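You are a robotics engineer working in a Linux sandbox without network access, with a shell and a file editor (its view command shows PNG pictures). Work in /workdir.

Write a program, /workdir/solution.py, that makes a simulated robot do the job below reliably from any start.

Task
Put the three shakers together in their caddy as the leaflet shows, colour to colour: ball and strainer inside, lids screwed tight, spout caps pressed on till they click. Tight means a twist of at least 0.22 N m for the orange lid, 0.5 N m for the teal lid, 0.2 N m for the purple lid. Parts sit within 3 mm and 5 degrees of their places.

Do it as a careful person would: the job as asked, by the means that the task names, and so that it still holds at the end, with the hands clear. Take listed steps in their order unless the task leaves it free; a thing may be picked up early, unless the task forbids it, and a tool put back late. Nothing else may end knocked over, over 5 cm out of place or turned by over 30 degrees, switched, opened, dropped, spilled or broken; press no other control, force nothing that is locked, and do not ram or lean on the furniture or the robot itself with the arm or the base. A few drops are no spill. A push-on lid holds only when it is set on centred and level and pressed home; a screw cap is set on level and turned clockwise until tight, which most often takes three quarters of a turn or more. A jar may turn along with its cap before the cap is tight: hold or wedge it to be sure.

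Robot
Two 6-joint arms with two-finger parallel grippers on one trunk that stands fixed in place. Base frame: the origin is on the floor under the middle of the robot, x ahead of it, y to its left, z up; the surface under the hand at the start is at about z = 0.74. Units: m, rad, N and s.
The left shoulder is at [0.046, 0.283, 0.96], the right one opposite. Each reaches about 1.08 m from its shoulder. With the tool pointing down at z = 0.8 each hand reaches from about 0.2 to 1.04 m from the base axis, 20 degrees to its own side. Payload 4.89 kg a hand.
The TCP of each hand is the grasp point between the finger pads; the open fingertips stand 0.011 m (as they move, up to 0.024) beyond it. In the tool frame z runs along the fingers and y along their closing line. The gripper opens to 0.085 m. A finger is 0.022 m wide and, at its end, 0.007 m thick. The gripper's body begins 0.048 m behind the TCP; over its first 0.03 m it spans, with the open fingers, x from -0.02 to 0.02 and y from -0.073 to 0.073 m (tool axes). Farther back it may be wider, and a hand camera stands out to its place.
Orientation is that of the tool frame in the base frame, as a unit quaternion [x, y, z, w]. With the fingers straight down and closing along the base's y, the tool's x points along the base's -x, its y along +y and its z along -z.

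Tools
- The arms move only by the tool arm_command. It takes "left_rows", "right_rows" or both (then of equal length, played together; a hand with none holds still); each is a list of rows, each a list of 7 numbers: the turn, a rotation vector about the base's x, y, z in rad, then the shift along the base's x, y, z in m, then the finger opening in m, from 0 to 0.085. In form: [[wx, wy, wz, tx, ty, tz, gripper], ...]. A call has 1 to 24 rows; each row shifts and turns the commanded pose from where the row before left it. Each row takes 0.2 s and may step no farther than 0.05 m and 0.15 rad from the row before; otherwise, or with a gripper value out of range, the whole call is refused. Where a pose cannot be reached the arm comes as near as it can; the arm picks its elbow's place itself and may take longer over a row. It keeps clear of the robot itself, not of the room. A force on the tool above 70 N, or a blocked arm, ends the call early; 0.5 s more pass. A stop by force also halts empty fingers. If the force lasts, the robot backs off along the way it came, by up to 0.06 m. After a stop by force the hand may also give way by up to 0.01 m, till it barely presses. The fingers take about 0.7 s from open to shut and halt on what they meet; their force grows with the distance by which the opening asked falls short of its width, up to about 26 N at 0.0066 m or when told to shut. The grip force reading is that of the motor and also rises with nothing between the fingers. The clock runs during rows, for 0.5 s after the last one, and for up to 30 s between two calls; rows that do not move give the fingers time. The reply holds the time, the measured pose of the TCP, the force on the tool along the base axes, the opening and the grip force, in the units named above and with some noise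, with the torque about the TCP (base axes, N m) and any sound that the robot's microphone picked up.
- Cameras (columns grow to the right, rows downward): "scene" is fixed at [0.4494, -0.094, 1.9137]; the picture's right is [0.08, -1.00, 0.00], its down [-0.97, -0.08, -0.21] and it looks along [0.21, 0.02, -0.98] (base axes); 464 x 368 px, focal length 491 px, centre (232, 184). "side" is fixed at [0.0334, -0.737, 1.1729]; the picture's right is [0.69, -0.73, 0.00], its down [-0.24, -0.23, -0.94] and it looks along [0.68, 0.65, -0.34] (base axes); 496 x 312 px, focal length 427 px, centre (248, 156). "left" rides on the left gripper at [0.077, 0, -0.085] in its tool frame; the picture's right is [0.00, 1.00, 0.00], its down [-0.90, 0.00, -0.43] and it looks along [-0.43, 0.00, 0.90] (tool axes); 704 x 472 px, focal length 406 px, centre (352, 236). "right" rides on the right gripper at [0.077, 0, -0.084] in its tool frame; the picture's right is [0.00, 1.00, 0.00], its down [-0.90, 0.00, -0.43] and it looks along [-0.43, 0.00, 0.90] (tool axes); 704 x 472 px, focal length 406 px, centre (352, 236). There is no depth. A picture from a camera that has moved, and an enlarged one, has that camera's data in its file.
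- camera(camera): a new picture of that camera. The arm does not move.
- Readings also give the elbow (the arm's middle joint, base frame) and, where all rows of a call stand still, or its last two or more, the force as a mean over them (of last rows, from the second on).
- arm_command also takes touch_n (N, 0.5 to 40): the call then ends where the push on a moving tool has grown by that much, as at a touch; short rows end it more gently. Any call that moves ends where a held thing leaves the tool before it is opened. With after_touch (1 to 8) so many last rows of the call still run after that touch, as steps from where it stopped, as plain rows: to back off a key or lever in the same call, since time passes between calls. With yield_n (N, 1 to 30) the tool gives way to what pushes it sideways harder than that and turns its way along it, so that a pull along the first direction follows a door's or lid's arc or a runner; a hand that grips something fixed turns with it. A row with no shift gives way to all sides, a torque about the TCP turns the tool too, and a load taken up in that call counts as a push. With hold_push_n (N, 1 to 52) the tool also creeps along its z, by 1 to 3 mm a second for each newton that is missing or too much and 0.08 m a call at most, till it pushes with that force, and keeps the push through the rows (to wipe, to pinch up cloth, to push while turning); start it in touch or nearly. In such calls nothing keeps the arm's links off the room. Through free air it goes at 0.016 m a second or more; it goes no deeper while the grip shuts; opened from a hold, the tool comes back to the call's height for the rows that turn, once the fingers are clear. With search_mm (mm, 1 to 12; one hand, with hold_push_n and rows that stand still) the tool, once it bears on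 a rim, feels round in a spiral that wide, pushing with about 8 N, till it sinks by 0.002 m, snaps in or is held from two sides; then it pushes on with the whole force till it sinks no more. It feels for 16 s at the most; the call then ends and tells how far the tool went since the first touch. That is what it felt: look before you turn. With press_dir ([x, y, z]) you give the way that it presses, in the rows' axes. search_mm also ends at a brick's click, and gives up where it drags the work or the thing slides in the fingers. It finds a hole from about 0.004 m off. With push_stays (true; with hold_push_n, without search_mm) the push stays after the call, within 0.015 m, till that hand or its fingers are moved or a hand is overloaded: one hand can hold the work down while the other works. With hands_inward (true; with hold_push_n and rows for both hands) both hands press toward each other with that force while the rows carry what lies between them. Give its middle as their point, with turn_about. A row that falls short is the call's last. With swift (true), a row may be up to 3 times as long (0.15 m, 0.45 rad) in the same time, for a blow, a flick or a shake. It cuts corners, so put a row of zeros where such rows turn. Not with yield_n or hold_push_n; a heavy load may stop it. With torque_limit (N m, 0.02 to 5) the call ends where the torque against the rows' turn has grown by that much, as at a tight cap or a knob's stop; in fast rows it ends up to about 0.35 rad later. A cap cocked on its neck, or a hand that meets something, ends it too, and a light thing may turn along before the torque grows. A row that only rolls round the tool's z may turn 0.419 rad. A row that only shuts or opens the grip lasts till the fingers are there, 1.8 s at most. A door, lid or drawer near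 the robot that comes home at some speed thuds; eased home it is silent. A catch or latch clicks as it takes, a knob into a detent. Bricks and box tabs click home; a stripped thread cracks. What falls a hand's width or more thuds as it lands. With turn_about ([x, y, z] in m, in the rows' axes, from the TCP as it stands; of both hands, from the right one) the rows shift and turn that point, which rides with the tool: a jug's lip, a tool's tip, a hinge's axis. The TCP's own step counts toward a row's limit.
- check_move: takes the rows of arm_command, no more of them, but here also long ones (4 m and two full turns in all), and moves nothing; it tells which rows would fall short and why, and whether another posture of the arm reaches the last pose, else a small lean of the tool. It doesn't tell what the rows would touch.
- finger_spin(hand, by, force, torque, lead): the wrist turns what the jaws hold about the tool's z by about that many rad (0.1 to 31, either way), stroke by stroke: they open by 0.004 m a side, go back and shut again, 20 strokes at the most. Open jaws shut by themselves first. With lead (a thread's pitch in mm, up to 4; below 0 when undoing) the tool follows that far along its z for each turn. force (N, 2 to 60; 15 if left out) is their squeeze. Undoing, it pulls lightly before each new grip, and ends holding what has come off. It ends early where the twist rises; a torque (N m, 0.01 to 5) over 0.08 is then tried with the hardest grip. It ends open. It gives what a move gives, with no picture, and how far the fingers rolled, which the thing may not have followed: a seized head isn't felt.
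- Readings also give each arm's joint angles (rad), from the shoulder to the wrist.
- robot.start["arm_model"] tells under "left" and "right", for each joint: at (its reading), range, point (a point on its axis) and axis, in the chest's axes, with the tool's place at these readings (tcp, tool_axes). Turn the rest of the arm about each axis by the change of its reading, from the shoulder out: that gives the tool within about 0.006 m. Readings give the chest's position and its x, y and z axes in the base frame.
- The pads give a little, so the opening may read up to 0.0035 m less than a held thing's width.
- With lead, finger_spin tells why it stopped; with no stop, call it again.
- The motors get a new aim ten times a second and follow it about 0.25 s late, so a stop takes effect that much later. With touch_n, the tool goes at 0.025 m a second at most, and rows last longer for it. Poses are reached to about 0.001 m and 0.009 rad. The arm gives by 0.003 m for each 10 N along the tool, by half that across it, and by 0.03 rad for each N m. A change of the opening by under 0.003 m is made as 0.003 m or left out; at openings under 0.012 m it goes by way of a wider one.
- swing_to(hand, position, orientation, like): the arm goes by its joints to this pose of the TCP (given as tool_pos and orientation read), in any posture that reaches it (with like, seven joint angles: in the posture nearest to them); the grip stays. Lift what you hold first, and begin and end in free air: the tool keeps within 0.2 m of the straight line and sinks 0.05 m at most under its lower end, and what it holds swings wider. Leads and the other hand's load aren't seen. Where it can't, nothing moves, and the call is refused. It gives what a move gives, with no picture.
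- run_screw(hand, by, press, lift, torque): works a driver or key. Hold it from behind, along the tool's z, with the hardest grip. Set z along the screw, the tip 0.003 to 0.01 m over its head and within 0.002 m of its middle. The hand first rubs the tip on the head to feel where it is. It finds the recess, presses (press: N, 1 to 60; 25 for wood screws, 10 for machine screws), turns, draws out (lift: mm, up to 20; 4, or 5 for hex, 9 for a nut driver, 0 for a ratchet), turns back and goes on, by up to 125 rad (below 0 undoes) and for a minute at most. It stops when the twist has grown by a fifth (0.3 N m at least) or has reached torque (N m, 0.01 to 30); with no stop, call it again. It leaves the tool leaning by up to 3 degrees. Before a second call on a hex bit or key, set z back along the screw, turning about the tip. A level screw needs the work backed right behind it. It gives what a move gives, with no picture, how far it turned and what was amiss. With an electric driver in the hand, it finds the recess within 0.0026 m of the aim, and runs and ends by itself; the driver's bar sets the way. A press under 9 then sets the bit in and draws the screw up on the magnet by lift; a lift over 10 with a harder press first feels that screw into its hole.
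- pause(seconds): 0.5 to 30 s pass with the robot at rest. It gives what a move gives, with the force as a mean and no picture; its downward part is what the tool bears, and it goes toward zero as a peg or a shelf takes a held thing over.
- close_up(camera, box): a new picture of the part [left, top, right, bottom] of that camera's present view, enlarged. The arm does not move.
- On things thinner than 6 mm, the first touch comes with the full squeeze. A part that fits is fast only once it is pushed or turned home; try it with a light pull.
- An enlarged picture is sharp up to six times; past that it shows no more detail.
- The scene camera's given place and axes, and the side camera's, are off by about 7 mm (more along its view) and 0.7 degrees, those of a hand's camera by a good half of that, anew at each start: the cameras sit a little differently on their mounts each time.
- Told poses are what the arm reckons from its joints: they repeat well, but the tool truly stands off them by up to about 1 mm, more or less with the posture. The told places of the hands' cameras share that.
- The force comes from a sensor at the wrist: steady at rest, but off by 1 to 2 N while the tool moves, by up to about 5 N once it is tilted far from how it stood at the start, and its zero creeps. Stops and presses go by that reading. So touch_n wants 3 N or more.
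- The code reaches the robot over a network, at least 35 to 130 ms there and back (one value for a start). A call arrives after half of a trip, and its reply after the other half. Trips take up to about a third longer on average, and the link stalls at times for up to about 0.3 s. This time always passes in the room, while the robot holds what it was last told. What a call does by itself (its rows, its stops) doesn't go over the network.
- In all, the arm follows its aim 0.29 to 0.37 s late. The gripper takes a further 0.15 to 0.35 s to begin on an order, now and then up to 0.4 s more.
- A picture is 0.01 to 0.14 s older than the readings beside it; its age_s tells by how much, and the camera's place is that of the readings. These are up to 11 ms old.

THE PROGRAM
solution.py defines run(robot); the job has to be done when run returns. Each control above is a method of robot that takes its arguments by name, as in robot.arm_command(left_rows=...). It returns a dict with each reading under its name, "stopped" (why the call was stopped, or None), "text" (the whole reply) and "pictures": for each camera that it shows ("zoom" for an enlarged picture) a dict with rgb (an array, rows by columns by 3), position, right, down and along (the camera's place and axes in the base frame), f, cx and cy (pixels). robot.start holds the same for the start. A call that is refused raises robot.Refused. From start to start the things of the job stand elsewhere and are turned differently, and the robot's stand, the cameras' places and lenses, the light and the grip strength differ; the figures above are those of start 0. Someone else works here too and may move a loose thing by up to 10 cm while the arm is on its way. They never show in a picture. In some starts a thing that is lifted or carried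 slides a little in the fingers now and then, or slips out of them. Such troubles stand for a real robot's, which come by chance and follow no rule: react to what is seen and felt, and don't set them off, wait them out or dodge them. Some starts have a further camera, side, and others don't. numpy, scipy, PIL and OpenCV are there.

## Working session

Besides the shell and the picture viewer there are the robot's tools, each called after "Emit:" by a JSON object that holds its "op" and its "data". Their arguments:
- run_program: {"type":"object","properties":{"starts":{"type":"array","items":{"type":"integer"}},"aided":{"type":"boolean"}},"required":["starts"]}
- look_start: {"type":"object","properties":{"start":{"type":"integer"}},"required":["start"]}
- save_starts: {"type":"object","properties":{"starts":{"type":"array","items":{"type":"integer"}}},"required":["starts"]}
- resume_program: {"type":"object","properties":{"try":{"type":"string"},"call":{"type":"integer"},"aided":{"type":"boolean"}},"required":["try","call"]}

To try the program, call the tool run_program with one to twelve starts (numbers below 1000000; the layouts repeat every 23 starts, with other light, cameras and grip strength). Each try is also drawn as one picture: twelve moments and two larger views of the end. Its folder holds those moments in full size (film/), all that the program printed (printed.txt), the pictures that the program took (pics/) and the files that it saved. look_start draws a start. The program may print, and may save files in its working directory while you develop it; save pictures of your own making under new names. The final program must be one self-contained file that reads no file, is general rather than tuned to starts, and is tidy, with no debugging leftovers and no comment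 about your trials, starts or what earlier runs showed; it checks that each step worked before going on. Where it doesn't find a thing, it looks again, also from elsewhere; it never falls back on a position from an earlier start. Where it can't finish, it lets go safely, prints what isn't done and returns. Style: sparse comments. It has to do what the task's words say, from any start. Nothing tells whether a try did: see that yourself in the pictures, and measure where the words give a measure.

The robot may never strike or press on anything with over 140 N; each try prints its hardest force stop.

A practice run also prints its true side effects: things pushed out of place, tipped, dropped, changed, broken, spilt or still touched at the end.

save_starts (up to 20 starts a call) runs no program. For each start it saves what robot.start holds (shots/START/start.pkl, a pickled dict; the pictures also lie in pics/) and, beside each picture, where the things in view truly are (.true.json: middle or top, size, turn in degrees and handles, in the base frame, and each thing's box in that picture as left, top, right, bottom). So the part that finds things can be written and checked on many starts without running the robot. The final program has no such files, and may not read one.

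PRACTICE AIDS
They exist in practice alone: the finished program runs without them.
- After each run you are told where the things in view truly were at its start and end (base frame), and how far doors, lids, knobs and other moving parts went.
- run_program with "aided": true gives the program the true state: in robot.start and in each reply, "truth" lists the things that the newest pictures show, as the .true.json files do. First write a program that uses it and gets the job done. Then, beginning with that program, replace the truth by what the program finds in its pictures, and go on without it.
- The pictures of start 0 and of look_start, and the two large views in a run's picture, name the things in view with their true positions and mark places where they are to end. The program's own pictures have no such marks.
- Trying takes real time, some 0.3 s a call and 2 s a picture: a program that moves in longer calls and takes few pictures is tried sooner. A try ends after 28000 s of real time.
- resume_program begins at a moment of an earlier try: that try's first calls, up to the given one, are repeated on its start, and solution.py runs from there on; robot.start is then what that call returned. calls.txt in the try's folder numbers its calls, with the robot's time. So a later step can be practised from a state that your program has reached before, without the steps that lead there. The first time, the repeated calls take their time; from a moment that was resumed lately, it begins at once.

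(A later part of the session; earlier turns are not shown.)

```bash
cd /workdir && ls . src dev && cat src/a_geometry.py
```

```text
.:
base_exp.py
dev
dump.py
mont.py
pics
runs
shots
solution.py
src
start0
tmp

dev:
cal0.py
cal1.py
cal2.npy
collect_tail.py
cols.py
data.py
dims.py
lay.py
meas.py
mock.py
mounts.pkl
overlay.py
t_cal.py
t_kin.py
v0.py
vis.py

src:
a_geometry.py
b_vision.py
c_motion.py
"""Puts three shakers together in their caddy, seeing with the two hand cameras."""
import itertools

import cv2
import numpy as np
from scipy import ndimage
from scipy.optimize import least_squares
from scipy.spatial.distance import cdist
from scipy.spatial.transform import Rotation, Slerp

AHEAD, LEFT, UP = np.eye(3)
TABLE, MAT = 0.74, 0.748
OPEN = 0.085
CAMERA_PLACE, CAMERA_TILT = np.array([0.077, 0, -0.085]), 0.4435


class Trouble(Exception):
    """A step did not go as planned."""


# ---------------------------------------------------------------- geometry

def norm(v):
    return np.linalg.norm(v, axis=-1)


def unit(v):
    return v / np.maximum(norm(v), 1e-12)[..., None]


def dot(a, b):
    return (a * b).sum(-1)


def angle(a, b):
    return np.arccos(np.clip(dot(unit(a), unit(b)), -1, 1))


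def turn(w):
    w = np.asarray(w, float)
    return Rotation.from_rotvec(w.reshape(-1, 3)).as_matrix().reshape(w.shape + (3,))


def pose(R=np.eye(3), p=np.zeros(3)):
    T = np.zeros(np.broadcast_shapes(np.shape(R)[:-2], np.shape(p)[:-1]) + (4, 4))
    T[..., :3, :3], T[..., :3, 3], T[..., 3, 3] = R, p, 1
    return T


def shifted(T, d):
    return pose(T[..., :3, :3], T[..., :3, 3] + d)


def spun(T, by):
    """T turned about its own z."""
    return T @ pose(turn(np.multiply.outer(by, UP)))


def mapped(T, points):
    return points @ np.swapaxes(T[..., :3, :3], -1, -2) + T[..., None, :3, 3]


def frame(p, axis):
    """The pose at p whose z is the axis, by the shortest turn from upright."""
    side = np.cross(UP, axis)
    return pose(turn((unit(side) if norm(side) > 1e-9 else AHEAD) * angle(UP, axis)), p)


def steps(path):
    """Rotation vectors and shifts from each pose to the next."""
    R = path[1:, :3, :3] @ np.swapaxes(path[:-1, :3, :3], 1, 2)
    return Rotation.from_matrix(R).as_rotvec(), np.diff(path[:, :3, 3], axis=0)


def resampled(path, marks, at):
    R = Slerp(marks, Rotation.from_matrix(path[:, :3, :3]))(at).as_matrix()
    return pose(R, np.column_stack([np.interp(at, marks, x) for x in path[:, :3, 3].T]))


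def line(a, b, count):
    return resampled(np.array([a, b]), [0, 1], np.linspace(0, 1, count + 1))


def pointing(heading, lean):
    """Tool axes: fingers leaning from straight down toward the heading, the camera behind them."""
    return turn(np.multiply.outer(heading, UP)) @ turn(np.multiply.outer(lean, -LEFT)) @ np.diag([-1., 1, -1])


def box(centre, half, R=np.eye(3)):
    return pose(R, centre), half, 0.


class Room:
    """Boxes and cylinders (pose, half sizes, corner radius) and balls, for asking distances."""

    def __init__(self, grounds, solids, balls):
        poses, half, corner = (np.array(x) for x in zip(*grounds, *solids))
        inverse = np.linalg.inv(poses)
        self.axes = inverse[:, :3, :3].transpose(2, 1, 0).reshape(3, -1).astype(np.float32)
        self.origins = inverse[:, :3, 3].T.astype(np.float32)
        self.core = (half - np.outer(corner, [1, 1, 0])).T.astype(np.float32)
        self.corner, self.grounds, self.balls = corner.astype(np.float32), len(grounds), balls

    def clearance(self, centres, radii):
        """For each set of balls its least gap. Gaps to the ground count fourfold, as fingers work near it."""
        points = centres.reshape(-1, 3).astype(np.float32)
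        x, y, z = np.moveaxis(abs((points @ self.axes).reshape(len(points), 3, -1) + self.origins) - self.core, 1, 0)
        side = np.hypot(x.clip(0), y.clip(0)) + np.minimum(np.maximum(x, y), 0) - self.corner
        gaps = np.hypot(side.clip(0), z.clip(0)) + np.minimum(np.maximum(side, z), 0)
        gaps = gaps.reshape(len(centres), len(radii), -1) - radii[:, None].astype(np.float32)
        gaps[..., :self.grounds] *= 4
        others = (cdist(points, self.balls[0]) - self.balls[1]).min(1).reshape(len(centres), -1) - radii
        return np.minimum(gaps.min((1, 2)), others.min(1))


# ---------------------------------------------------------------- the arms

def fingertip(opening):
    """How far the fingertips stand beyond the TCP."""
    return np.sqrt(0.0572 ** 2 - (opening / 2 - 0.0046) ** 2) - 0.0325


def hand_balls(opening):
    """The hand as rows of x, y, z, radius in the tool frame."""
    y, z = opening / 2, fingertip(opening)
    finger = [(0.0075, y + 0.0035, z - 0.0035, 0.0035), (0.005, y + 0.007, z - 0.013, 0.007),
              (0.005, y + 0.007, z - 0.024, 0.007), (0.004, y + 0.012, z - 0.036, 0.012),
              (0.005, y + 0.021, z - 0.048, 0.015), (0.007, y / 2 + 0.037, z / 2 - 0.063, 0.017),
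              (0.006, 0.054, -0.078, 0.02), (0.003, 0.018, -0.069, 0.023)]
    body = [(0, 0, z, 0.046) for z in (-0.11, -0.15, -0.19)] + [(0, 0, z, 0.055) for z in (-0.23, -0.265)]
    camera = [(0.08, 0, -0.098, 0.028), (0.05, 0, -0.11, 0.022), (-0.04, 0, -0.088, 0.026), (-0.04, 0, -0.112, 0.026)]
    return np.vstack([np.multiply(finger, (a, b, 1, 1)) for a in (1, -1) for b in (1, -1)] + [body, camera])


class Arm:
    """One arm in its elbow-up posture: its state, kinematics and body."""
    UPPER, FORE, ASIDE, ALONG, TOOL = 0.425, 0.392, 0.134, 0.1, 0.242

    def __init__(self, name, start):
        self.name, self.side = name, 1 if name == 'left' else -1
        model = start['arm_model'][name]
        self.base = np.add(start['chest position'], model['point'][0])
        self.limits = np.delete(model['range'], 2, axis=0) + [0.06, -0.06]
        self.limits[2, 0], self.limits[4] = 0.3, (0.4, np.pi - 0.4)
        self.read(start)
        self.rest = pose(pointing(0., 0.), self.base + [0.3, self.side * 0.12, 0.12])
        self.opening, self.load, self.mount = OPEN, None, np.zeros(6)

    def read(self, reply):
        self.at = pose(Rotation.from_quat(reply[self.name + '_orientation']).as_matrix(), reply[self.name + '_tool_pos'])
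        self.width = reply[self.name + '_gripper_width']
        self.force, self.moment = (np.array(reply[self.name + key]) for key in ('_contact_force', '_moment'))

    def forward(self, q):
        heading, lift, bend, pitch, swing, roll = q.T[:, :, None]
        out = np.cos(heading) * AHEAD - self.side * np.sin(heading) * LEFT
        across = self.side * np.cross(UP, out)

        def ray(a):
            return np.sin(a) * out + np.cos(a) * UP
        link, under = ray(lift + bend - pitch + np.pi / 2), ray(lift + bend - pitch + np.pi)
        z = np.sin(swing) * under - np.cos(swing) * across
        x = self.side * np.sin(roll) * np.cross(z, link) - np.cos(roll) * link
        p = self.UPPER * ray(lift) + self.FORE * ray(lift + bend) - self.ASIDE * across + self.ALONG * link + self.TOOL * z
        return pose(np.stack([x, np.cross(z, x), z], -1), self.base + p)

    def inverse(self, T):
        """Joint angles, how far they are inside their limits, and balls along the links."""
        x, z = T[:, :3, 0], T[:, :3, 2]
        centre = T[:, :3, 3] - self.TOOL * z - self.base
        radius = norm(centre[:, :2])
        heading = -self.side * np.arctan2(centre[:, 1], centre[:, 0]) - np.arcsin(np.minimum(self.ASIDE / radius, 1))
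        out = np.outer(np.cos(heading), AHEAD) - self.side * np.outer(np.sin(heading), LEFT)
        across = self.side * np.cross(UP, out)
        tip = np.arctan2(-dot(z, out), -z[:, 2])
        link = np.cos(tip)[:, None] * out - np.outer(np.sin(tip), UP)
        wrist = centre - self.ALONG * link + self.ASIDE * across
        bend = np.arccos(np.clip((dot(wrist, wrist) - self.UPPER ** 2 - self.FORE ** 2) / (2 * self.UPPER * self.FORE), -1, 1))
        lift = np.arctan2(dot(wrist, out), wrist[:, 2]) - np.arctan2(self.FORE * np.sin(bend), self.UPPER + self.FORE * np.cos(bend))
        roll = np.arctan2(self.side * dot(x, np.cross(z, link)), -dot(x, link))
        q = np.column_stack([heading, lift, bend, lift + bend - tip, angle(z, -across), roll])
        slack = np.minimum(np.minimum(q - self.limits[:, 0], self.limits[:, 1] - q).min(1), 5 * (radius - 0.2))
        elbow = self.UPPER * (np.sin(lift)[:, None] * out + np.outer(np.cos(lift), UP))
        balls = ([elbow * k - 0.138 * across for k in (0, 0.25, 0.5, 0.75, 1)] + [elbow + (wrist - elbow) * k for k in np.linspace(0, 1, 7)]
                 + [wrist + 0.025 * across, wrist - 0.06 * across, centre - 0.125 * link, centre - 0.06 * link])
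        return q, slack, self.base + np.stack(balls, 1)

    def body(self, T, opening, load=None):
        """Ball centres for each pose, their radii, and the gap to the arm's own links (below 0 out of reach)."""
        _, slack, links = self.inverse(T)
        hand = hand_balls(opening) if load is None else np.vstack([hand_balls(opening), load])
        centres = mapped(T, hand[:, :3])
        girth = np.r_[[0.075] * 6, [0.055] * 10]
        wide = (hand[:, 2] > -0.13) & (hand[:, 3] > 0.015) | (hand[:, 2] > 0.03)
        own = (norm(centres[:, wide, None] - links[:, None, :11]) - girth[:11] - hand[wide, 3, None]).min((1, 2))
        return np.concatenate([centres, links], 1), np.r_[hand[:, 3], girth], np.where(slack > 0, own, -1)
```

```bash
cd /workdir && cat src/b_vision.py
```

```text
# ---------------------------------------------------------------- the things

class Shape:
    """A solid of revolution about its middle. Profile rows: radius and height in mm,
    whether the next face bears the thing's colour, and how well this corner shows."""

    def __init__(self, profile):
        r, h, tone, crease = np.array(profile, float).T
        r, h = r / 1000, (h - h.max() / 2) / 1000
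        self.radius, self.half, self.corners = r.max(), h.max(), np.column_stack([r, h])
        self.r, self.h, self.dr = r[:-1], h[:-1], np.diff(r)
        self.dh = np.where(np.diff(h) == 0, 1e-5, np.diff(h))
        self.tone, self.crease = np.r_[tone[:-1], 0], crease
        self.ring = np.concatenate([np.full(12 + int(1800 * r[i]), i) for i in range(1, len(r) - 1)])
        self.phase = np.concatenate([np.linspace(0, 2 * np.pi, n, endpoint=False) for n in np.bincount(self.ring)])
        self.face = np.repeat(np.arange(len(self.r)), (abs(self.dh) / 0.003).astype(int))
        self.run = np.concatenate([(np.arange(n) + 0.5) / n for n in np.bincount(self.face)])

    def below(self, axis):
        """How far the thing reaches under its middle when its axis stands so."""
        return (self.corners @ [norm(axis[:2]), -axis[2]]).max()

    def hit(self, eye, rays):
        """For each ray the face that it meets first (-1 for none) and the distance."""
        slope, start = rays[:, 2:] * self.dr, self.r * self.dh + (eye[2] - self.h) * self.dr
        a = dot(rays[:, :2], rays[:, :2])[:, None] * self.dh ** 2 - slope ** 2
        b = (rays[:, :2] @ eye[:2])[:, None] * self.dh ** 2 - slope * start
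        c = eye[:2] @ eye[:2] * self.dh ** 2 - start ** 2
        with np.errstate(all='ignore'):
            t = (np.multiply.outer([1, -1], np.sqrt(b * b - a * c)) - b) / a
            run = (eye[2] + t * rays[:, 2:] - self.h) / self.dh
        t = np.where((run >= 0) & (run <= 1) & (t > 0), t, 9).min(0)
        return np.where(t.min(1) < 9, t.argmin(1), -1), t.min(1)

    def contour(self, eye):
        """Points where an edge may show from the eye, their tangents, and for creases the corner's number."""
        out = np.column_stack([np.cos(self.phase), np.sin(self.phase), 0 * self.phase])
        r, h = self.corners[self.ring].T
        before, after = (self.dh[i] * (out @ eye - r) > self.dr[i] * (eye[2] - h) for i in (self.ring - 1, self.ring))
        keep = (before != after) | before & (self.crease[self.ring] > 0)
        points, tangents = [(out * r[:, None] + np.outer(h, UP))[keep]], [np.cross(UP, out[keep])]
        corner = [np.where(before & after, self.ring, 0)[keep]]
        cosine = ((self.r + self.dr * (eye[2] - self.h) / self.dh) / norm(eye[:2]))[self.face]
        keep = (abs(cosine) < 1) & (self.dh[self.face] > 0)
        i, run = self.face[keep], self.run[keep]
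        for side in (1, -1):
            phase = np.arctan2(eye[1], eye[0]) + side * np.arccos(cosine[keep])
            out = np.column_stack([np.cos(phase), np.sin(phase), 0 * phase])
            tangents.append(out * self.dr[i, None] + np.outer(self.dh[i], UP))
            points.append(out * self.r[i, None] + np.outer(self.h[i], UP) + tangents[-1] * run[:, None])
            corner.append(0 * i)
        return np.vstack(points), unit(np.vstack(tangents)), np.concatenate(corner)


SHAPES = {
    'well': Shape([(0, 0, 0, 0), (31.5, 0, 1, 0), (31.5, 30, 1, 0.3), (28.5, 30, 1, 0), (26.3, 27, 1, 0), (26.3, 0, 0, 0.5), (0, 0, 0, 0)]),
    'cup': Shape([(0, 0, 0, 0), (24, 0, 0, 0.3), (25.9, 60, 1, 1), (26.6, 85, 0, 1), (27, 110, 0, 0.5), (25.5, 110, 0, 0.5),
                  (22.5, 3, 0, 0), (0, 3, 0, 0)]),
    'ball': Shape([(14.9 * np.sin(a), 14.9 * (1 - np.cos(a)), 1, 0) for a in np.linspace(0, np.pi, 13)]),
    'strainer': Shape([(0, 0, 1, 0), (22.5, 0, 0, 0.5), (22.5, 8, 0, 0), (26.5, 8, 0, 0.3), (26.5, 10, 1, 1), (20.4, 10, 0, 1),
                       (20.4, 2, 0, 0), (6.5, 2, 0, 0), (6.5, 21, 1, 0.5), (5.5, 22, 1, 0), (0, 22, 0, 0)]),
    'lid': Shape([(0, 28, 1, 0), (27.8, 28, 1, 0), (27.8, 0, 1, 0.5), (30.3, 0, 1, 0.3), (30.3, 29, 1, 0.4), (28.3, 31, 1, 0.2),
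                  (9, 31, 1, 0), (9, 43, 1, 0), (8.4, 45, 1, 0), (7, 45, 1, 0.8), (7, 29, 1, 0), (0, 29, 0, 0)]),
    'cap': Shape([(0, 14, 1, 0), (9.8, 14, 1, 0), (9.8, 0, 1, 0.8), (13, 0, 1, 0.3), (13, 16, 1, 0), (12.4, 17.4, 1, 0.4),
                  (11, 18, 1, 0), (0, 18, 0, 0)])}
COLOURS = ('orange', 'teal', 'purple')
WELL_SPACING = 0.095


class Thing:
    """A part, or a well of the caddy, with its pose and how well that fits the pictures."""

    def __init__(self, kind, colour, T):
        self.kind, self.colour, self.T, self.shape = kind, colour, T, SHAPES[kind]
        self.score = self.share = 0.

    def __str__(self):
        return f'{self.colour} {self.kind}'

    @property
    def p(self):
        return self.T[:3, 3]

    @property
    def axis(self):
        return self.T[:3, 2]

    @property
    def tilt(self):
        return angle(self.axis, UP)

    def solids(self):
        r, h = self.shape.radius, self.shape.half
        pieces = {'lid': [(r, -h, 0.0085), (0.009, 0.0085, h)], 'strainer': [(r, -h, -0.001), (0.007, -0.001, h)]}
        return [(self.T @ pose(p=UP * (a + b) / 2), (r, r, (b - a) / 2), r) for r, a, b in pieces.get(self.kind, [(r, -h, h)])]

    def hit(self, eye, rays):
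        R = self.T[:3, :3]
        return self.shape.hit((eye - self.p) @ R, rays @ R)

    def hides(self, eye, points):
        rays, lengths = unit(points - eye), norm(points - eye)
        hidden = norm(np.cross(rays, self.p - eye)) < np.hypot(self.shape.radius, self.shape.half)
        if hidden.any():
            hidden[hidden] = self.hit(eye, rays[hidden])[1] < lengths[hidden] - 0.0015
        return hidden


# ---------------------------------------------------------------- seeing

class View:
    """One picture of a hand camera."""

    def __init__(self, picture, arm):
        self.arm, self.f = arm, picture['f']
        self.centre = np.array([picture['cx'], picture['cy']]) - 0.5
        axes = Rotation.from_matrix(np.column_stack([picture[key] for key in ('right', 'down', 'along')]))
        self.told = pose(axes.as_matrix(), picture['position'])
        self.place()
        self.image = cv2.GaussianBlur(np.asarray(picture['rgb'], np.float32), (0, 0), 0.7)
        self.size = np.array(self.image.shape[1::-1])
        self.tones = {}
        self.fingers = np.zeros(self.image.shape[:2], np.uint8)
        y, z = arm.width / 2, fingertip(arm.width)
        links = [[(0.012, y - 0.001, z + 0.001), (0.012, y + 0.009, z + 0.001), (0.012, y - 0.001, z - 0.04), (0.012, y + 0.02, z - 0.04)],
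                 [(0.012, y + 0.001, z - 0.036), (0.012, y + 0.03, z - 0.036), (0.018, 0.073, -0.07), (0.018, 0.004, -0.065)]]
        for link, side in itertools.product(links, (1, -1)):
            corners = np.vstack([np.multiply(link, (a, side, 1)) for a in (1, -1)])
            cv2.fillConvexPoly(self.fingers, cv2.convexHull(self.pixels(mapped(arm.at, corners)).astype(np.int32)), 1)

    def place(self):
        self.T = self.told @ pose(turn(self.arm.mount[3:]), self.arm.mount[:3])
        self.eye, self.R = self.T[:3, 3], self.T[:3, :3]

    def pixels(self, points):
        local = (points - self.eye) @ self.R
        return self.centre + self.f * local[..., :2] / np.maximum(local[..., 2:], 0.005)

    def rays(self, pixels):
        flat = (pixels - self.centre) / self.f
        return unit(np.concatenate([flat, np.ones_like(flat[..., :1])], -1)) @ self.R.T

    def ground(self, pixels, height):
        rays = self.rays(pixels)
        return self.eye + rays * (height - self.eye[2]) / np.minimum(rays[..., 2:], -1e-3)

    def shows(self, pixels):
        inside = ((pixels > 2) & (pixels < self.size - 3)).all(-1)
        x, y = np.moveaxis(np.where(inside[..., None], pixels, 0).astype(int), -1, 0)
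        return inside & (self.fingers[y, x] == 0)

    def tone(self, colour):
        """How much each pixel has the colour, from 0 to 1; white counts by brightness alone."""
        if colour not in self.tones:
            red, green, blue = np.moveaxis(np.log(self.image + 12), 2, 0)
            a, b = red - green, green - blue
            limits = {'orange': lambda: ((a - 0.26) / 0.2, (b - 0.05) / 0.1), 'teal': lambda: ((-a - 0.2) / 0.3, (b + 0.25) / 0.1),
                      'purple': lambda: ((a - b - 0.2) / 0.35, (-b - 0.05) / 0.15, (a + 0.05) / 0.1),
                      'yellow': lambda: ((b - 0.42) / 0.3, (0.4 - a) / 0.08, (a + 0.1) / 0.1)}
            self.tones[colour] = blue / 0.2 if colour == 'white' else np.min(limits[colour](), 0).clip(0, 1)
        return self.tones[colour]

    def snap(self, pixels, normals, reach, colour, sides):
        """The offset of the best edge along each normal and its quality. Sides tell where the colour lies, 0 for unknown."""
        step = 0.5 if reach < 5 else 1.
        pad = int(round(2 / step))
        offsets = np.arange(-int(reach / step) - pad, int(reach / step) + pad + 1) * step
        strips = (pixels[:, None] + offsets[:, None] * normals[:, None]).astype(np.float32)
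        along = (normals[:, None, ::-1] * [1.2, -1.2]).astype(np.float32)
        first, middle, last = (cv2.remap(self.image, strips + k * along, None, cv2.INTER_LINEAR, None, cv2.BORDER_REPLICATE) for k in (-1, 0, 1))
        colours = (first + middle + last) / 3
        change = ndimage.gaussian_filter1d(norm(np.gradient(colours, step, axis=1)), 0.35 / step, axis=1)
        strength = (change - 0.4 * norm(last - first)).clip(0) / (colours.mean(2) + 30)
        tone = cv2.remap(self.tone(colour), strips, None, cv2.INTER_LINEAR, None, cv2.BORDER_REPLICATE)
        gate = np.where(sides[:, None] != 0, (1.6 * sides[:, None] * (tone[:, :-2 * pad] - tone[:, 2 * pad:])).clip(0, 1), 1)
        a, b, c = (change[:, pad + k:len(offsets) - pad + k] for k in (-1, 0, 1))
        quality = (strength ** 2 / (strength ** 2 + 0.025 ** 2))[:, pad:-pad] * gate * ((b >= a) & (b > c))
        best = np.arange(len(pixels)), np.argmax(quality * strength[:, pad:-pad] ** 0.3 * np.exp(-(offsets[pad:-pad] / reach) ** 2), 1)
        fine = ((a - c) / np.minimum(2 * (a - 2 * b + c), -1e-6))[best].clip(-0.5, 0.5)
        return offsets[pad:-pad][best[1]] + step * fine, quality[best]

    def measure(self, points, normals, reach, colour, sides, weights):
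        """Rows of: point, how the edge moves in the picture as the point moves, offset, weight, quality."""
        if not len(points):
            return np.zeros((0, 9))
        pixels, depth = self.pixels(points), (points - self.eye) @ self.R[:, 2]
        slopes = np.column_stack([self.f * normals, -dot(normals, pixels - self.centre)]) @ self.R.T / depth[:, None]
        offsets, quality = self.snap(pixels, normals, reach, colour, sides)
        return np.column_stack([points, slopes, offsets, weights, quality])

    def edges(self, thing, reach, others=()):
        shape, R = thing.shape, thing.T[:3, :3]
        points, tangents, corner = shape.contour((self.eye - thing.p) @ R)
        points = points @ R.T + thing.p
        keep = self.shows(self.pixels(points))
        for other in {thing, *others}:
            keep[keep] = ~other.hides(self.eye, points[keep])
        points, corner, pixels = points[keep], corner[keep], self.pixels(points[keep])
        normals = unit(self.pixels(points + 1e-4 * tangents[keep] @ R.T) - pixels)[:, ::-1] * [1, -1]
        inner, outer = thing.hit(self.eye, self.rays(np.vstack([pixels - 1.5 * normals, pixels + 1.5 * normals])))[0].reshape(2, -1)
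        sides = shape.tone[inner] - shape.tone[outer]
        weights = np.where(sides != 0, 1, np.where(corner > 0, shape.crease[corner], np.where(np.minimum(inner, outer) < 0, 0.5, 0.2)))
        keep = (inner != outer) & ((corner == 0) | (sides != 0) | (np.maximum(inner, outer) == corner) & (abs(inner - outer) == 1))
        if reach > 5:
            keep &= sides != 0
        return self.measure(points[keep], normals[keep], reach, thing.colour, sides[keep], weights[keep])


def solve(J, rows, reach, stiffness, strain):
    """The robust least-squares step for edge rows, held by springs that are already strained."""
    offsets, trust = rows[:, 6], rows[:, 7] * rows[:, 8]
    weights = trust
    for scale in (reach, reach / 2, reach / 3, reach / 4):
        step = np.linalg.solve((J.T * weights) @ J + stiffness, J.T @ (weights * offsets) - stiffness @ strain)
        weights = trust / (1 + ((offsets - J @ step) / scale) ** 2)
    return step, weights


def fit(views, things, spread, others=(), reaches=(9, 4, 2.5, 2), axes=np.eye(3)):
    """Moves the things together onto their edges. The spread (m and rad, along the axes) is how far they may be off."""
    start, moved = np.mean([thing.p for thing in things], 0), np.zeros(6)
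    A = np.kron(np.eye(2), axes)
    stiffness = A @ np.diag(np.asarray(spread, float) ** -2) @ A.T
    for reach in reaches:
        rows = np.vstack([view.edges(thing, reach, [*others, *things]) for view in views for thing in things])
        pivot = start + moved[:3]
        J = np.column_stack([rows[:, 3:6], np.cross(rows[:, :3] - pivot, rows[:, 3:6])])
        step, _ = solve(J, rows, reach, stiffness, moved)
        moved += step
        for thing in things:
            thing.T = pose(turn(step[3:]), pivot + step[:3]) @ shifted(thing.T, -pivot)
    support = rows[:, 8] * np.exp(-0.5 * ((rows[:, 6] - J @ step) / 0.8) ** 2)
    for thing in things:
        thing.score, thing.share = rows[:, 7] @ (support - 0.4), rows[:, 7] @ support / (rows[:, 7].sum() + 3)
    return things[0].share


def calibrate(arm, views, wells):
    """Finds how the hand's camera truly sits, from pictures of the wells taken from several sides."""
    spread = np.r_[0.02, 0.02, 0.001, 1e-4, 1e-4, 0.05, [0.004] * 3, [0.01] * 3, [0.0004] * 3 * len(views)]
    state = np.r_[np.zeros(6), arm.mount, np.zeros(3 * len(views))]
    told = [view.told for view in views]
    for reach in (36, 20, 10, 5, 2.5, 2, 2):
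        pivot, blocks, columns = wells[1].p.copy(), [], []
        for k, view in enumerate(views):
            rows = np.vstack([view.edges(well, reach, wells) for well in wells])
            points, slopes = rows[:, :3], rows[:, 3:6]
            blocks.append(rows)
            columns.append(np.column_stack([slopes, np.cross(points - pivot, slopes), -slopes @ view.R, -np.cross(points - view.eye, slopes) @ view.R,
                                            np.kron(np.eye(len(views))[k], -slopes)]))
        J, rows = np.vstack(columns), np.vstack(blocks)
        step, _ = solve(J, rows, reach, np.diag((3 / spread) ** 2), state)
        state += step
        arm.mount = state[6:12].copy()
        for well in wells:
            well.T = pose(turn(step[3:6]), pivot + step[:3]) @ shifted(well.T, -pivot)
        for view, T, slip in zip(views, told, state[12:].reshape(-1, 3)):
            view.told = shifted(T, slip)
            view.place()
    return np.average(rows[:, 8] * (abs(rows[:, 6] - J @ step) < 1), weights=rows[:, 7]) if len(rows) else 0.


def directions(tilt, count):
    return [turn(a * UP) @ [np.sin(np.radians(tilt)), 0, np.cos(np.radians(tilt))] for a in np.arange(count) * 2 * np.pi / count]


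STANCES = {'ball': [UP], 'cup': [UP, *directions(14, 4), *directions(90, 16), -UP],
           'strainer': [UP, *directions(18, 6), *directions(149, 8)],
           'lid': [UP, *directions(12, 4), *directions(90, 10), *directions(148, 8)],
           'cap': [UP, *directions(25, 6), *directions(90, 10), -UP]}
LOOSE = (0.03, 0.03, 0.005, 0.3, 0.3, 0.3)


def guesses(view, pixels, colour, kinds):
    """Resting parts whose coloured outline would cover this patch of pixels, best first, with the overlap."""
    low, high = pixels.min(0), pixels.max(0)
    middle, size = (low + high) / 2, (high - low).max() * 0.85 + 4
    grid = (middle + size * np.mgrid[-1:1:26j, -1:1:26j].reshape(2, -1).T).round()
    grid = grid[view.shows(grid)]
    patch = np.isin(grid @ [1, 4096], pixels @ [1, 4096])
    rays, found = view.rays(grid), []
    for kind in kinds if patch.any() else ():
        shape = SHAPES[kind]
        for axis in STANCES[kind]:
            lead = 0.0175 * axis if kind == 'cup' else 0 * axis
            height = (TABLE + MAT) / 2 + shape.below(axis) + lead[2]
            thing, aim = Thing(kind, colour, frame(np.zeros(3), axis)), grid[patch].mean(0)
            for _ in range(2):
                thing.T[:3, 3] = view.ground(aim, height) - lead
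                face = thing.hit(view.eye, rays)[0]
                covered = face >= 0 if kind == 'strainer' else shape.tone[face] > 0
                if covered.any():
                    aim = aim + grid[patch].mean(0) - grid[covered].mean(0)
            found.append(((covered & patch).sum() / (covered | patch).sum(), thing))
    return sorted(found, key=lambda pair: -pair[0])
```

```bash
cd /workdir && cat src/c_motion.py; for f in dev/data.py dev/vis.py dev/t_cal.py dev/lay.py dev/mock.py dev/collect_tail.py dump.py; do echo "#### $f"; cat $f; done
```

```text
# ---------------------------------------------------------------- moving

def furniture(station):
    """Grounds and solids of the work station, which is laid out round the given point."""
    grounds = [box([0, 0, TABLE - 0.1], (3, 3, 0.1))]
    if station is None:
        return grounds, []
    at = np.r_[station, 0]
    grounds += [box(at + [0.005, 0, TABLE], (0.131, 0.441, 0.008)), box(at + [-0.015, -0.294, MAT], (0.022, 0.092, 0.008))]
    solids = [box(at + [0.258, -0.005, 0.87], (0.008, 0.213, 0.155), turn(0.51 * LEFT)),
              box(at + [0.36, -0.005, 0.8], (0.07, 0.213, 0.17)),
              box(at + [0.43, -0.025, 1.74], (0.25, 0.5, 0.5))]
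    return grounds, solids + [box(at + [0.385, y, 1], (0.035, 0.03, 0.3)) for y in (0.45, -0.48)]


class Mover:
    """Moves the arms on paths that keep clear of everything known."""

    def __init__(self, robot):
        self.robot = robot
        self.left, self.right = self.arms = [Arm(name, robot.start) for name in ('left', 'right')]
        self.station, self.things = None, []

    def other(self, arm):
        return self.left if arm is self.right else self.right

    def room(self, arm, without=(), alone=False):
        grounds, solids = furniture(self.station)
        solids += [solid for thing in self.things if thing not in without for solid in thing.solids()]
        other = self.other(arm)
        centres, radii, _ = other.body((other.rest if alone else other.at)[None], other.width)
        return Room(grounds, solids, (centres[0], radii))

    def gaps(self, arm, path, room, opening, load=None):
        centres, radii, own = arm.body(path, opening, load)
        return np.minimum(room.clearance(centres, radii), own), (centres[..., 2] - radii).min(1)

    def call(self, control, **arguments):
        reply = getattr(self.robot, control)(**arguments)
        for arm in self.arms:
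            arm.read(reply)
        return reply

    def follow(self, arm, path, speed=0.24, rate=0.72, **options):
        path = np.concatenate([arm.at[None], np.reshape(path, (-1, 4, 4))])
        turns, shifts = steps(path)
        times = np.r_[0, np.cumsum(np.maximum(norm(shifts) / speed, norm(turns) / rate) + 1e-6)]
        count = int(np.ceil(times[-1] / 0.2))
        rows = np.column_stack([*steps(resampled(path, times, np.linspace(0, times[-1], count + 1))), np.full(count, arm.opening)])
        for part in np.array_split(rows, -(-count // 24)):
            reply = self.call('arm_command', **{arm.name + '_rows': part.tolist()}, **options)
            if reply['stopped']:
                break
        return reply

    def move(self, arm, path, speed=0.15):
        reply = self.follow(arm, path, speed)
        if reply['stopped']:
            raise Trouble(f'the {arm.name} arm was stopped: {reply["stopped"]}')

    def grip(self, arm, opening):
        arm.opening = float(np.clip(opening, 0, OPEN))
        self.call('arm_command', **{arm.name + '_rows': [[0.] * 6 + [arm.opening]]})

    def route(self, arm, goal):
        """The cheapest path that rises or draws back, crosses over, and comes in again; with its gaps."""
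        room, opening = self.room(arm), max(arm.opening, arm.width)
        ends = np.array([arm.at, goal])
        least = min(0.005, self.gaps(arm, ends, room, opening, arm.load)[0].min() - 0.002)

        def rate(path):
            gap, low = self.gaps(arm, path, room, opening, arm.load)
            turns, shifts = steps(path)
            weight = 1 + 2 * (low < 0.885) + 30 * np.clip(1 - gap / 0.04, 0, None) ** 2
            cost = (norm(shifts) + 0.2 * norm(turns)) @ (weight[1:] + weight[:-1]) / 2
            return (cost if gap.min() > least else np.inf), path, gap

        offsets = [np.array([-back, 0, up]) for back in (0, 0.07, 0.15, 0.26) for up in (0, 0.04, 0.1, 0.17)]
        outs, ins = ([rate(line(T, shifted(T, d), 1 + int(norm(d) / 0.015))) for d in offsets] for T in ends)
        pairs = [(a[0] + b[0] + norm(a[1][-1, :3, 3] - b[1][-1, :3, 3]), a, b) for a in outs for b in ins]
        best, found = np.inf, None
        for bound, a, b in sorted(pairs, key=lambda pair: pair[0]):
            if bound >= best:
                break
            q = arm.inverse(np.array([a[1][-1], b[1][-1]]))[0]
            count = 3 + int(abs(q[1] - q[0]) @ [30, 25, 20, 10, 10, 5])
            cost, path, gap = rate(arm.forward(np.linspace(*q, count)))
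            if a[0] + cost + b[0] < best:
                best = a[0] + cost + b[0]
                found = np.concatenate([a[1][1:], path[1:-1], b[1][::-1]]), np.r_[a[2][1:], gap[1:-1], b[2][::-1]]
        if found is None:
            raise Trouble(f'no free path for the {arm.name} arm')
        return found

    def travel(self, arm, goal):
        path, gap = self.route(arm, goal)
        self.move(arm, path, np.clip(0.05 + 5 * gap, 0.06, 0.24))

    def park(self, arm):
        if norm(arm.at[:3, 3] - arm.rest[:3, 3]) > 0.02:
            self.travel(arm, arm.rest)

    def viewpoints(self, arm, target, distance, heading, pitch):
        """Free hand poses that aim the camera at the target, nearest to the wished direction first, with their costs."""
        swings, dips = (x.ravel() for x in np.meshgrid(np.radians([0, 20, -20, 45, -45, 75, -75]), np.radians([0, 12, -12, 24])))
        R = pointing(heading + swings, pitch + dips - CAMERA_TILT)
        along = R @ [-np.sin(CAMERA_TILT), 0, np.cos(CAMERA_TILT)]
        T = pose(R, target - distance * along - R @ CAMERA_PLACE)
        gap, _ = self.gaps(arm, T, self.room(arm, alone=True), OPEN)
        cost = abs(swings) + 2 * abs(dips) + 20 * np.clip(0.04 - gap, 0, None)
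        return [(cost[i], T[i]) for i in np.argsort(cost) if gap[i] > 0.012]
#### dev/data.py
import pickle, glob, cv2, numpy as np, sys
sys.path.insert(0,'/workdir'); sys.path.insert(0,'/workdir/dev')
from dump import sheet
from lay import layout
np.set_printoptions(precision=4,suppress=True,linewidth=200)
RUNS={int(f.split('start')[1].split('/')[0]):f for f in sorted(glob.glob('/workdir/runs/01[234]_start*/log.pkl'))}
def load(k):
    L=pickle.load(open(RUNS.get(k,k),'rb'))
    for l in L: l['pic']['rgb']=cv2.imdecode(l['pic']['rgb'],1)
    return L
def src(*names):
    return ''.join(open(f'/workdir/src/{n}.py').read() for n in names)
#### dev/vis.py
from data import *
exec(src('a_geometry','b_vision'))
class FakeArm:
    def __init__(s,name): s.name=name; s.mount=np.zeros(6)
def views(k, mounts=None):
    L=load(k); arms={h:FakeArm(h) for h in ('left','right')}
    if mounts:
        for h in arms: arms[h].mount=mounts[h].copy()
    V=[]
    for l in L:
        a=arms[l['cam']]; a.at=l['at']; a.width=l['width']; v=View(l['pic'],a); v.tag=l['tag']; v.rgb=l['pic']['rgb']; v.at=l['at']; v.log=l; V.append(v)
    return V,arms
def draw(v,things,c=None,r=None,size=380,others=(),text=''):
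    if c is None: s=1.; M=np.array([[1.,0,0],[0,1,0]]); wh=tuple(v.size)
    else:
        u=v.pixels(np.array(c)); s=size/(2*r*v.f/norm(c-v.eye)); M=np.array([[s,0,size/2-s*u[0]],[0,s,size/2-s*u[1]]]); wh=(size,size)
    im=v.rgb.copy(); im[(v.fingers>0)&(cv2.erode(v.fingers,np.ones((3,3)))==0)]=(255,0,255)
    im=cv2.warpAffine(im,M,tuple(map(int,wh)),flags=cv2.INTER_CUBIC)
    for t in things:
        R=v.edges(t,2,[*others,*things])
        for p,row in zip(v.pixels(R[:,:3])@M[:,:2].T+M[:,2],R):
            sup=row[8]*np.exp(-.5*(row[6]/.8)**2)
            cv2.circle(im,tuple(int(x*8) for x in p),10 if row[7]==1 else 6,(0,255,0) if sup>.4 else (255,0,0),-1,cv2.LINE_AA,3)
    cv2.putText(im,text,(3,12),0,.42,(255,255,0),1,cv2.LINE_AA)
    return im
#### dev/t_cal.py
from vis import *
import time
out={}
for k in sorted(RUNS):
    V,arms=views(k); T=layout(k)
    c=np.array([t for t in T if 'caddy' in t['name']][0]['centre']); res={}
    for h in ('right','left'):
        C=[v for v in V if v.tag=='cal' and v.arm.name==h]
        e=np.random.randn(2)*.008
        W=[Thing('well',col,pose(p=[c[0]+e[0],c[1]+e[1]+.095*(1-i),.769])) for i,col in enumerate(COLOURS)]
        told=[v.told for v in C]
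        t0=time.time(); q=calibrate(arms[h],C,W)
        print(k,h[0],f'{time.time()-t0:.1f}s q={q:.2f}',((W[1].p-[c[0],c[1],.769])*1000).round(1),(arms[h].mount*1000).round(1),'slip',(np.array([norm((v.told-t)[:3,3]) for v,t in zip(C,told)])*1000).round(1))
        res[h]=arms[h].mount
    out[k]=res
pickle.dump(out,open('mounts.pkl','wb'))
#### dev/lay.py
import json, glob, pickle, numpy as np
def layout(k):
    best = {}
    for f in glob.glob(f'/workdir/shots/{k}/pics/*.true.json'):
        for t in json.load(open(f))['things']:
            best[(t['name'], tuple(t['centre']))] = t
    return list(best.values())
if __name__ == '__main__':
    for k in range(23):
        L = layout(k); s = pickle.load(open(f'/workdir/shots/{k}/start.pkl', 'rb'))
        c = [t for t in L if 'caddy' in t['name']][0]
        print(k, len(L), 'caddy', c['centre'][:2], c['yaw'], 'L', s['left_tool_pos'], 'R', s['right_tool_pos'], list(s['pictures']))
        print('    ', ' '.join(f"{''.join(w[0] for w in t['name'].split()[:1])}{t['name'].split()[-1][:3]}({t['centre'][0]:.2f},{t['centre'][1]:.2f}{','+str(t['tilt']) if t['tilt']>2 and 'ball' not in t['name'] else ''})" for t in sorted(L, key=lambda t: t['name'].split()[-1]) if 'caddy' not in t['name']))
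#### dev/mock.py
import pickle, sys, numpy as np
sys.path.insert(0,'/workdir/dev'); from lay import layout
from scipy.spatial.transform import Rotation as Rot
class Mock:
    class Refused(Exception): pass
    def __init__(s,k):
        s.start=pickle.load(open(f'/workdir/shots/{k}/start.pkl','rb')); s.start['truth']=layout(k); s.st={k:v for k,v in s.start.items() if k not in('pictures',)}; s.t=0; s.calls=0
    def arm_command(s,left_rows=None,right_rows=None,**k):
        for h,rows in (('left',left_rows),('right',right_rows)):
            if not rows: continue
            assert len(rows)<=24
            p=np.array(s.st[h+'_tool_pos']); R=Rot.from_quat(s.st[h+'_orientation'])
            for r in rows:
                assert np.linalg.norm(r[3:6])<=.05 and np.linalg.norm(r[:3])<=.419,r
                p=p+r[3:6]; R=Rot.from_rotvec(r[:3])*R
            s.st[h+'_tool_pos']=list(p); s.st[h+'_orientation']=list(R.as_quat()); s.st[h+'_gripper_width']=rows[-1][6]; s.t+=.2*len(rows)+.6
        s.calls+=1; return dict(s.st,stopped=None)
    def camera(s,camera): return dict(pictures={camera:dict(rgb=np.zeros((4,4,3),np.uint8))})
#### dev/collect_tail.py


import pickle, time
class Lump:
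    def __init__(s, t): s.t = t
    def solids(s):
        c, (a, b, h) = s.t['centre'], s.t['size']
        if 'caddy' in s.t['name']: return [box(c, (.042, .14, .018))]
        lo, hi = s.t['foot_top_z']
        r = .062 if 'cup' in s.t['name'] and s.t['tilt'] > 45 else a / 2 + .003
        return [(pose(p=[c[0], c[1], (lo + hi) / 2]), (r, r, (hi - lo) / 2), r)]

def run(robot):
    m = Mover(robot); log = []; t0 = time.time()
    truth = {(t['name'], tuple(t['centre'])): t for t in robot.start['truth']}
    m.things = [Lump(t) for t in truth.values()]
    caddy = [t for t in truth.values() if 'caddy' in t['name']][0]; c = np.array(caddy['centre'])
    def shot(arm, tag):
        r = robot.camera(camera=arm.name); p = dict(r['pictures'][arm.name]); p['rgb'] = cv2.imencode('.png', p['rgb'])[1]
        log.append(dict(tag=tag, cam=arm.name, pic=p, truth=r.get('truth'), at=arm.at, width=arm.width))
    def view(arm, target, distance, heading, pitch, tag):
        v = m.viewpoints(arm, np.array(target), distance, np.radians(heading), np.radians(pitch))
        if not v: print('no view', tag); return
        if v[0][0] > .3: print('  compromise', tag, round(v[0][0], 2))
        try: m.travel(arm, v[0][1])
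        except Trouble as e: print(tag, e); return
        shot(arm, tag)
    m.station = c[:2]
    m.park(m.left)
    view(m.right, [.62, -.07, MAT], .45, 0, 36, 'first')
    for arm in (m.right, m.left):
        s = arm.side; m.park(m.other(arm))
        for dx in (.2, -.09): view(arm, [c[0] + dx, c[1] + s * .3, MAT], .43, 0, 36, f'survey {dx}')
        for heading, pitch, d in ((0, 45, .27), (-80, 25, .26), (0, 10, .24), (80, 25, .26)):
            view(arm, [c[0], c[1], .784], d, heading, pitch, 'cal')
        mine = [t for t in truth.values() if 'caddy' not in t['name'] and (('cup' in t['name'] or 'strainer' in t['name']) == (s > 0))]
        for t in sorted(mine, key=lambda t: s * t['centre'][1]):
            p = np.array(t['centre']); top = t['foot_top_z'][1]
            if t['tilt'] > 5 and 'ball' not in t['name']: view(arm, p, .2, 50 * s, 45, 'side ' + t['name'])
            R = pointing(np.radians([0, 0, 40, -40, 0, 80, -80]), np.radians([0, 15, 15, 15, 30, 0, 0]))
            T = pose(R, np.r_[p[:2], top - .008] - .075 * R[:, :, 2])
            g = m.gaps(arm, T, m.room(arm), OPEN)[0]
            k = np.argmax(np.minimum(g, .02))
            if g[k] < .008: print('no hover', t['name'], g.round(3)); continue
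            try: m.travel(arm, T[k]); shot(arm, 'hover ' + t['name'])
            except Trouble as e: print(t['name'], e)
    pickle.dump(log, open('log.pkl', 'wb')); print('real', round(time.time() - t0), len(log))
#### dump.py
import sys, pickle, cv2, numpy as np
# usage: dump.py log.pkl out cols scale idx|tag...
def rgb(p):
    return p['rgb'] if p['rgb'].ndim == 3 else cv2.imdecode(p['rgb'], 1)
def sheet(ims, out, cols):
    h=max(i.shape[0] for i in ims); w=max(i.shape[1] for i in ims); rows=(len(ims)+cols-1)//cols
    M=np.zeros((rows*h,cols*w,3),np.uint8)
    for k,i in enumerate(ims): M[k//cols*h:k//cols*h+i.shape[0],k%cols*w:k%cols*w+i.shape[1]]=i
    cv2.imwrite(out,M[:,:,::-1])
if __name__ == '__main__':
    L=pickle.load(open(sys.argv[1],'rb')); out,cols,sc=sys.argv[2],int(sys.argv[3]),float(sys.argv[4])
    idx=[j for a in sys.argv[5:] for j in ([int(a)] if a.lstrip('-').isdigit() else [i for i,l in enumerate(L) if a in l['tag']])] or range(len(L))
    ims=[]
    for i in idx:
        im=cv2.resize(rgb(L[i]['pic']),None,fx=sc,fy=sc,interpolation=cv2.INTER_AREA if sc<1 else cv2.INTER_CUBIC)
        cv2.putText(im,f"{i} {L[i]['tag']}",(3,12),cv2.FONT_HERSHEY_SIMPLEX,0.45,(255,0,0),1); ims.append(im)
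    sheet(ims,out,cols)
```

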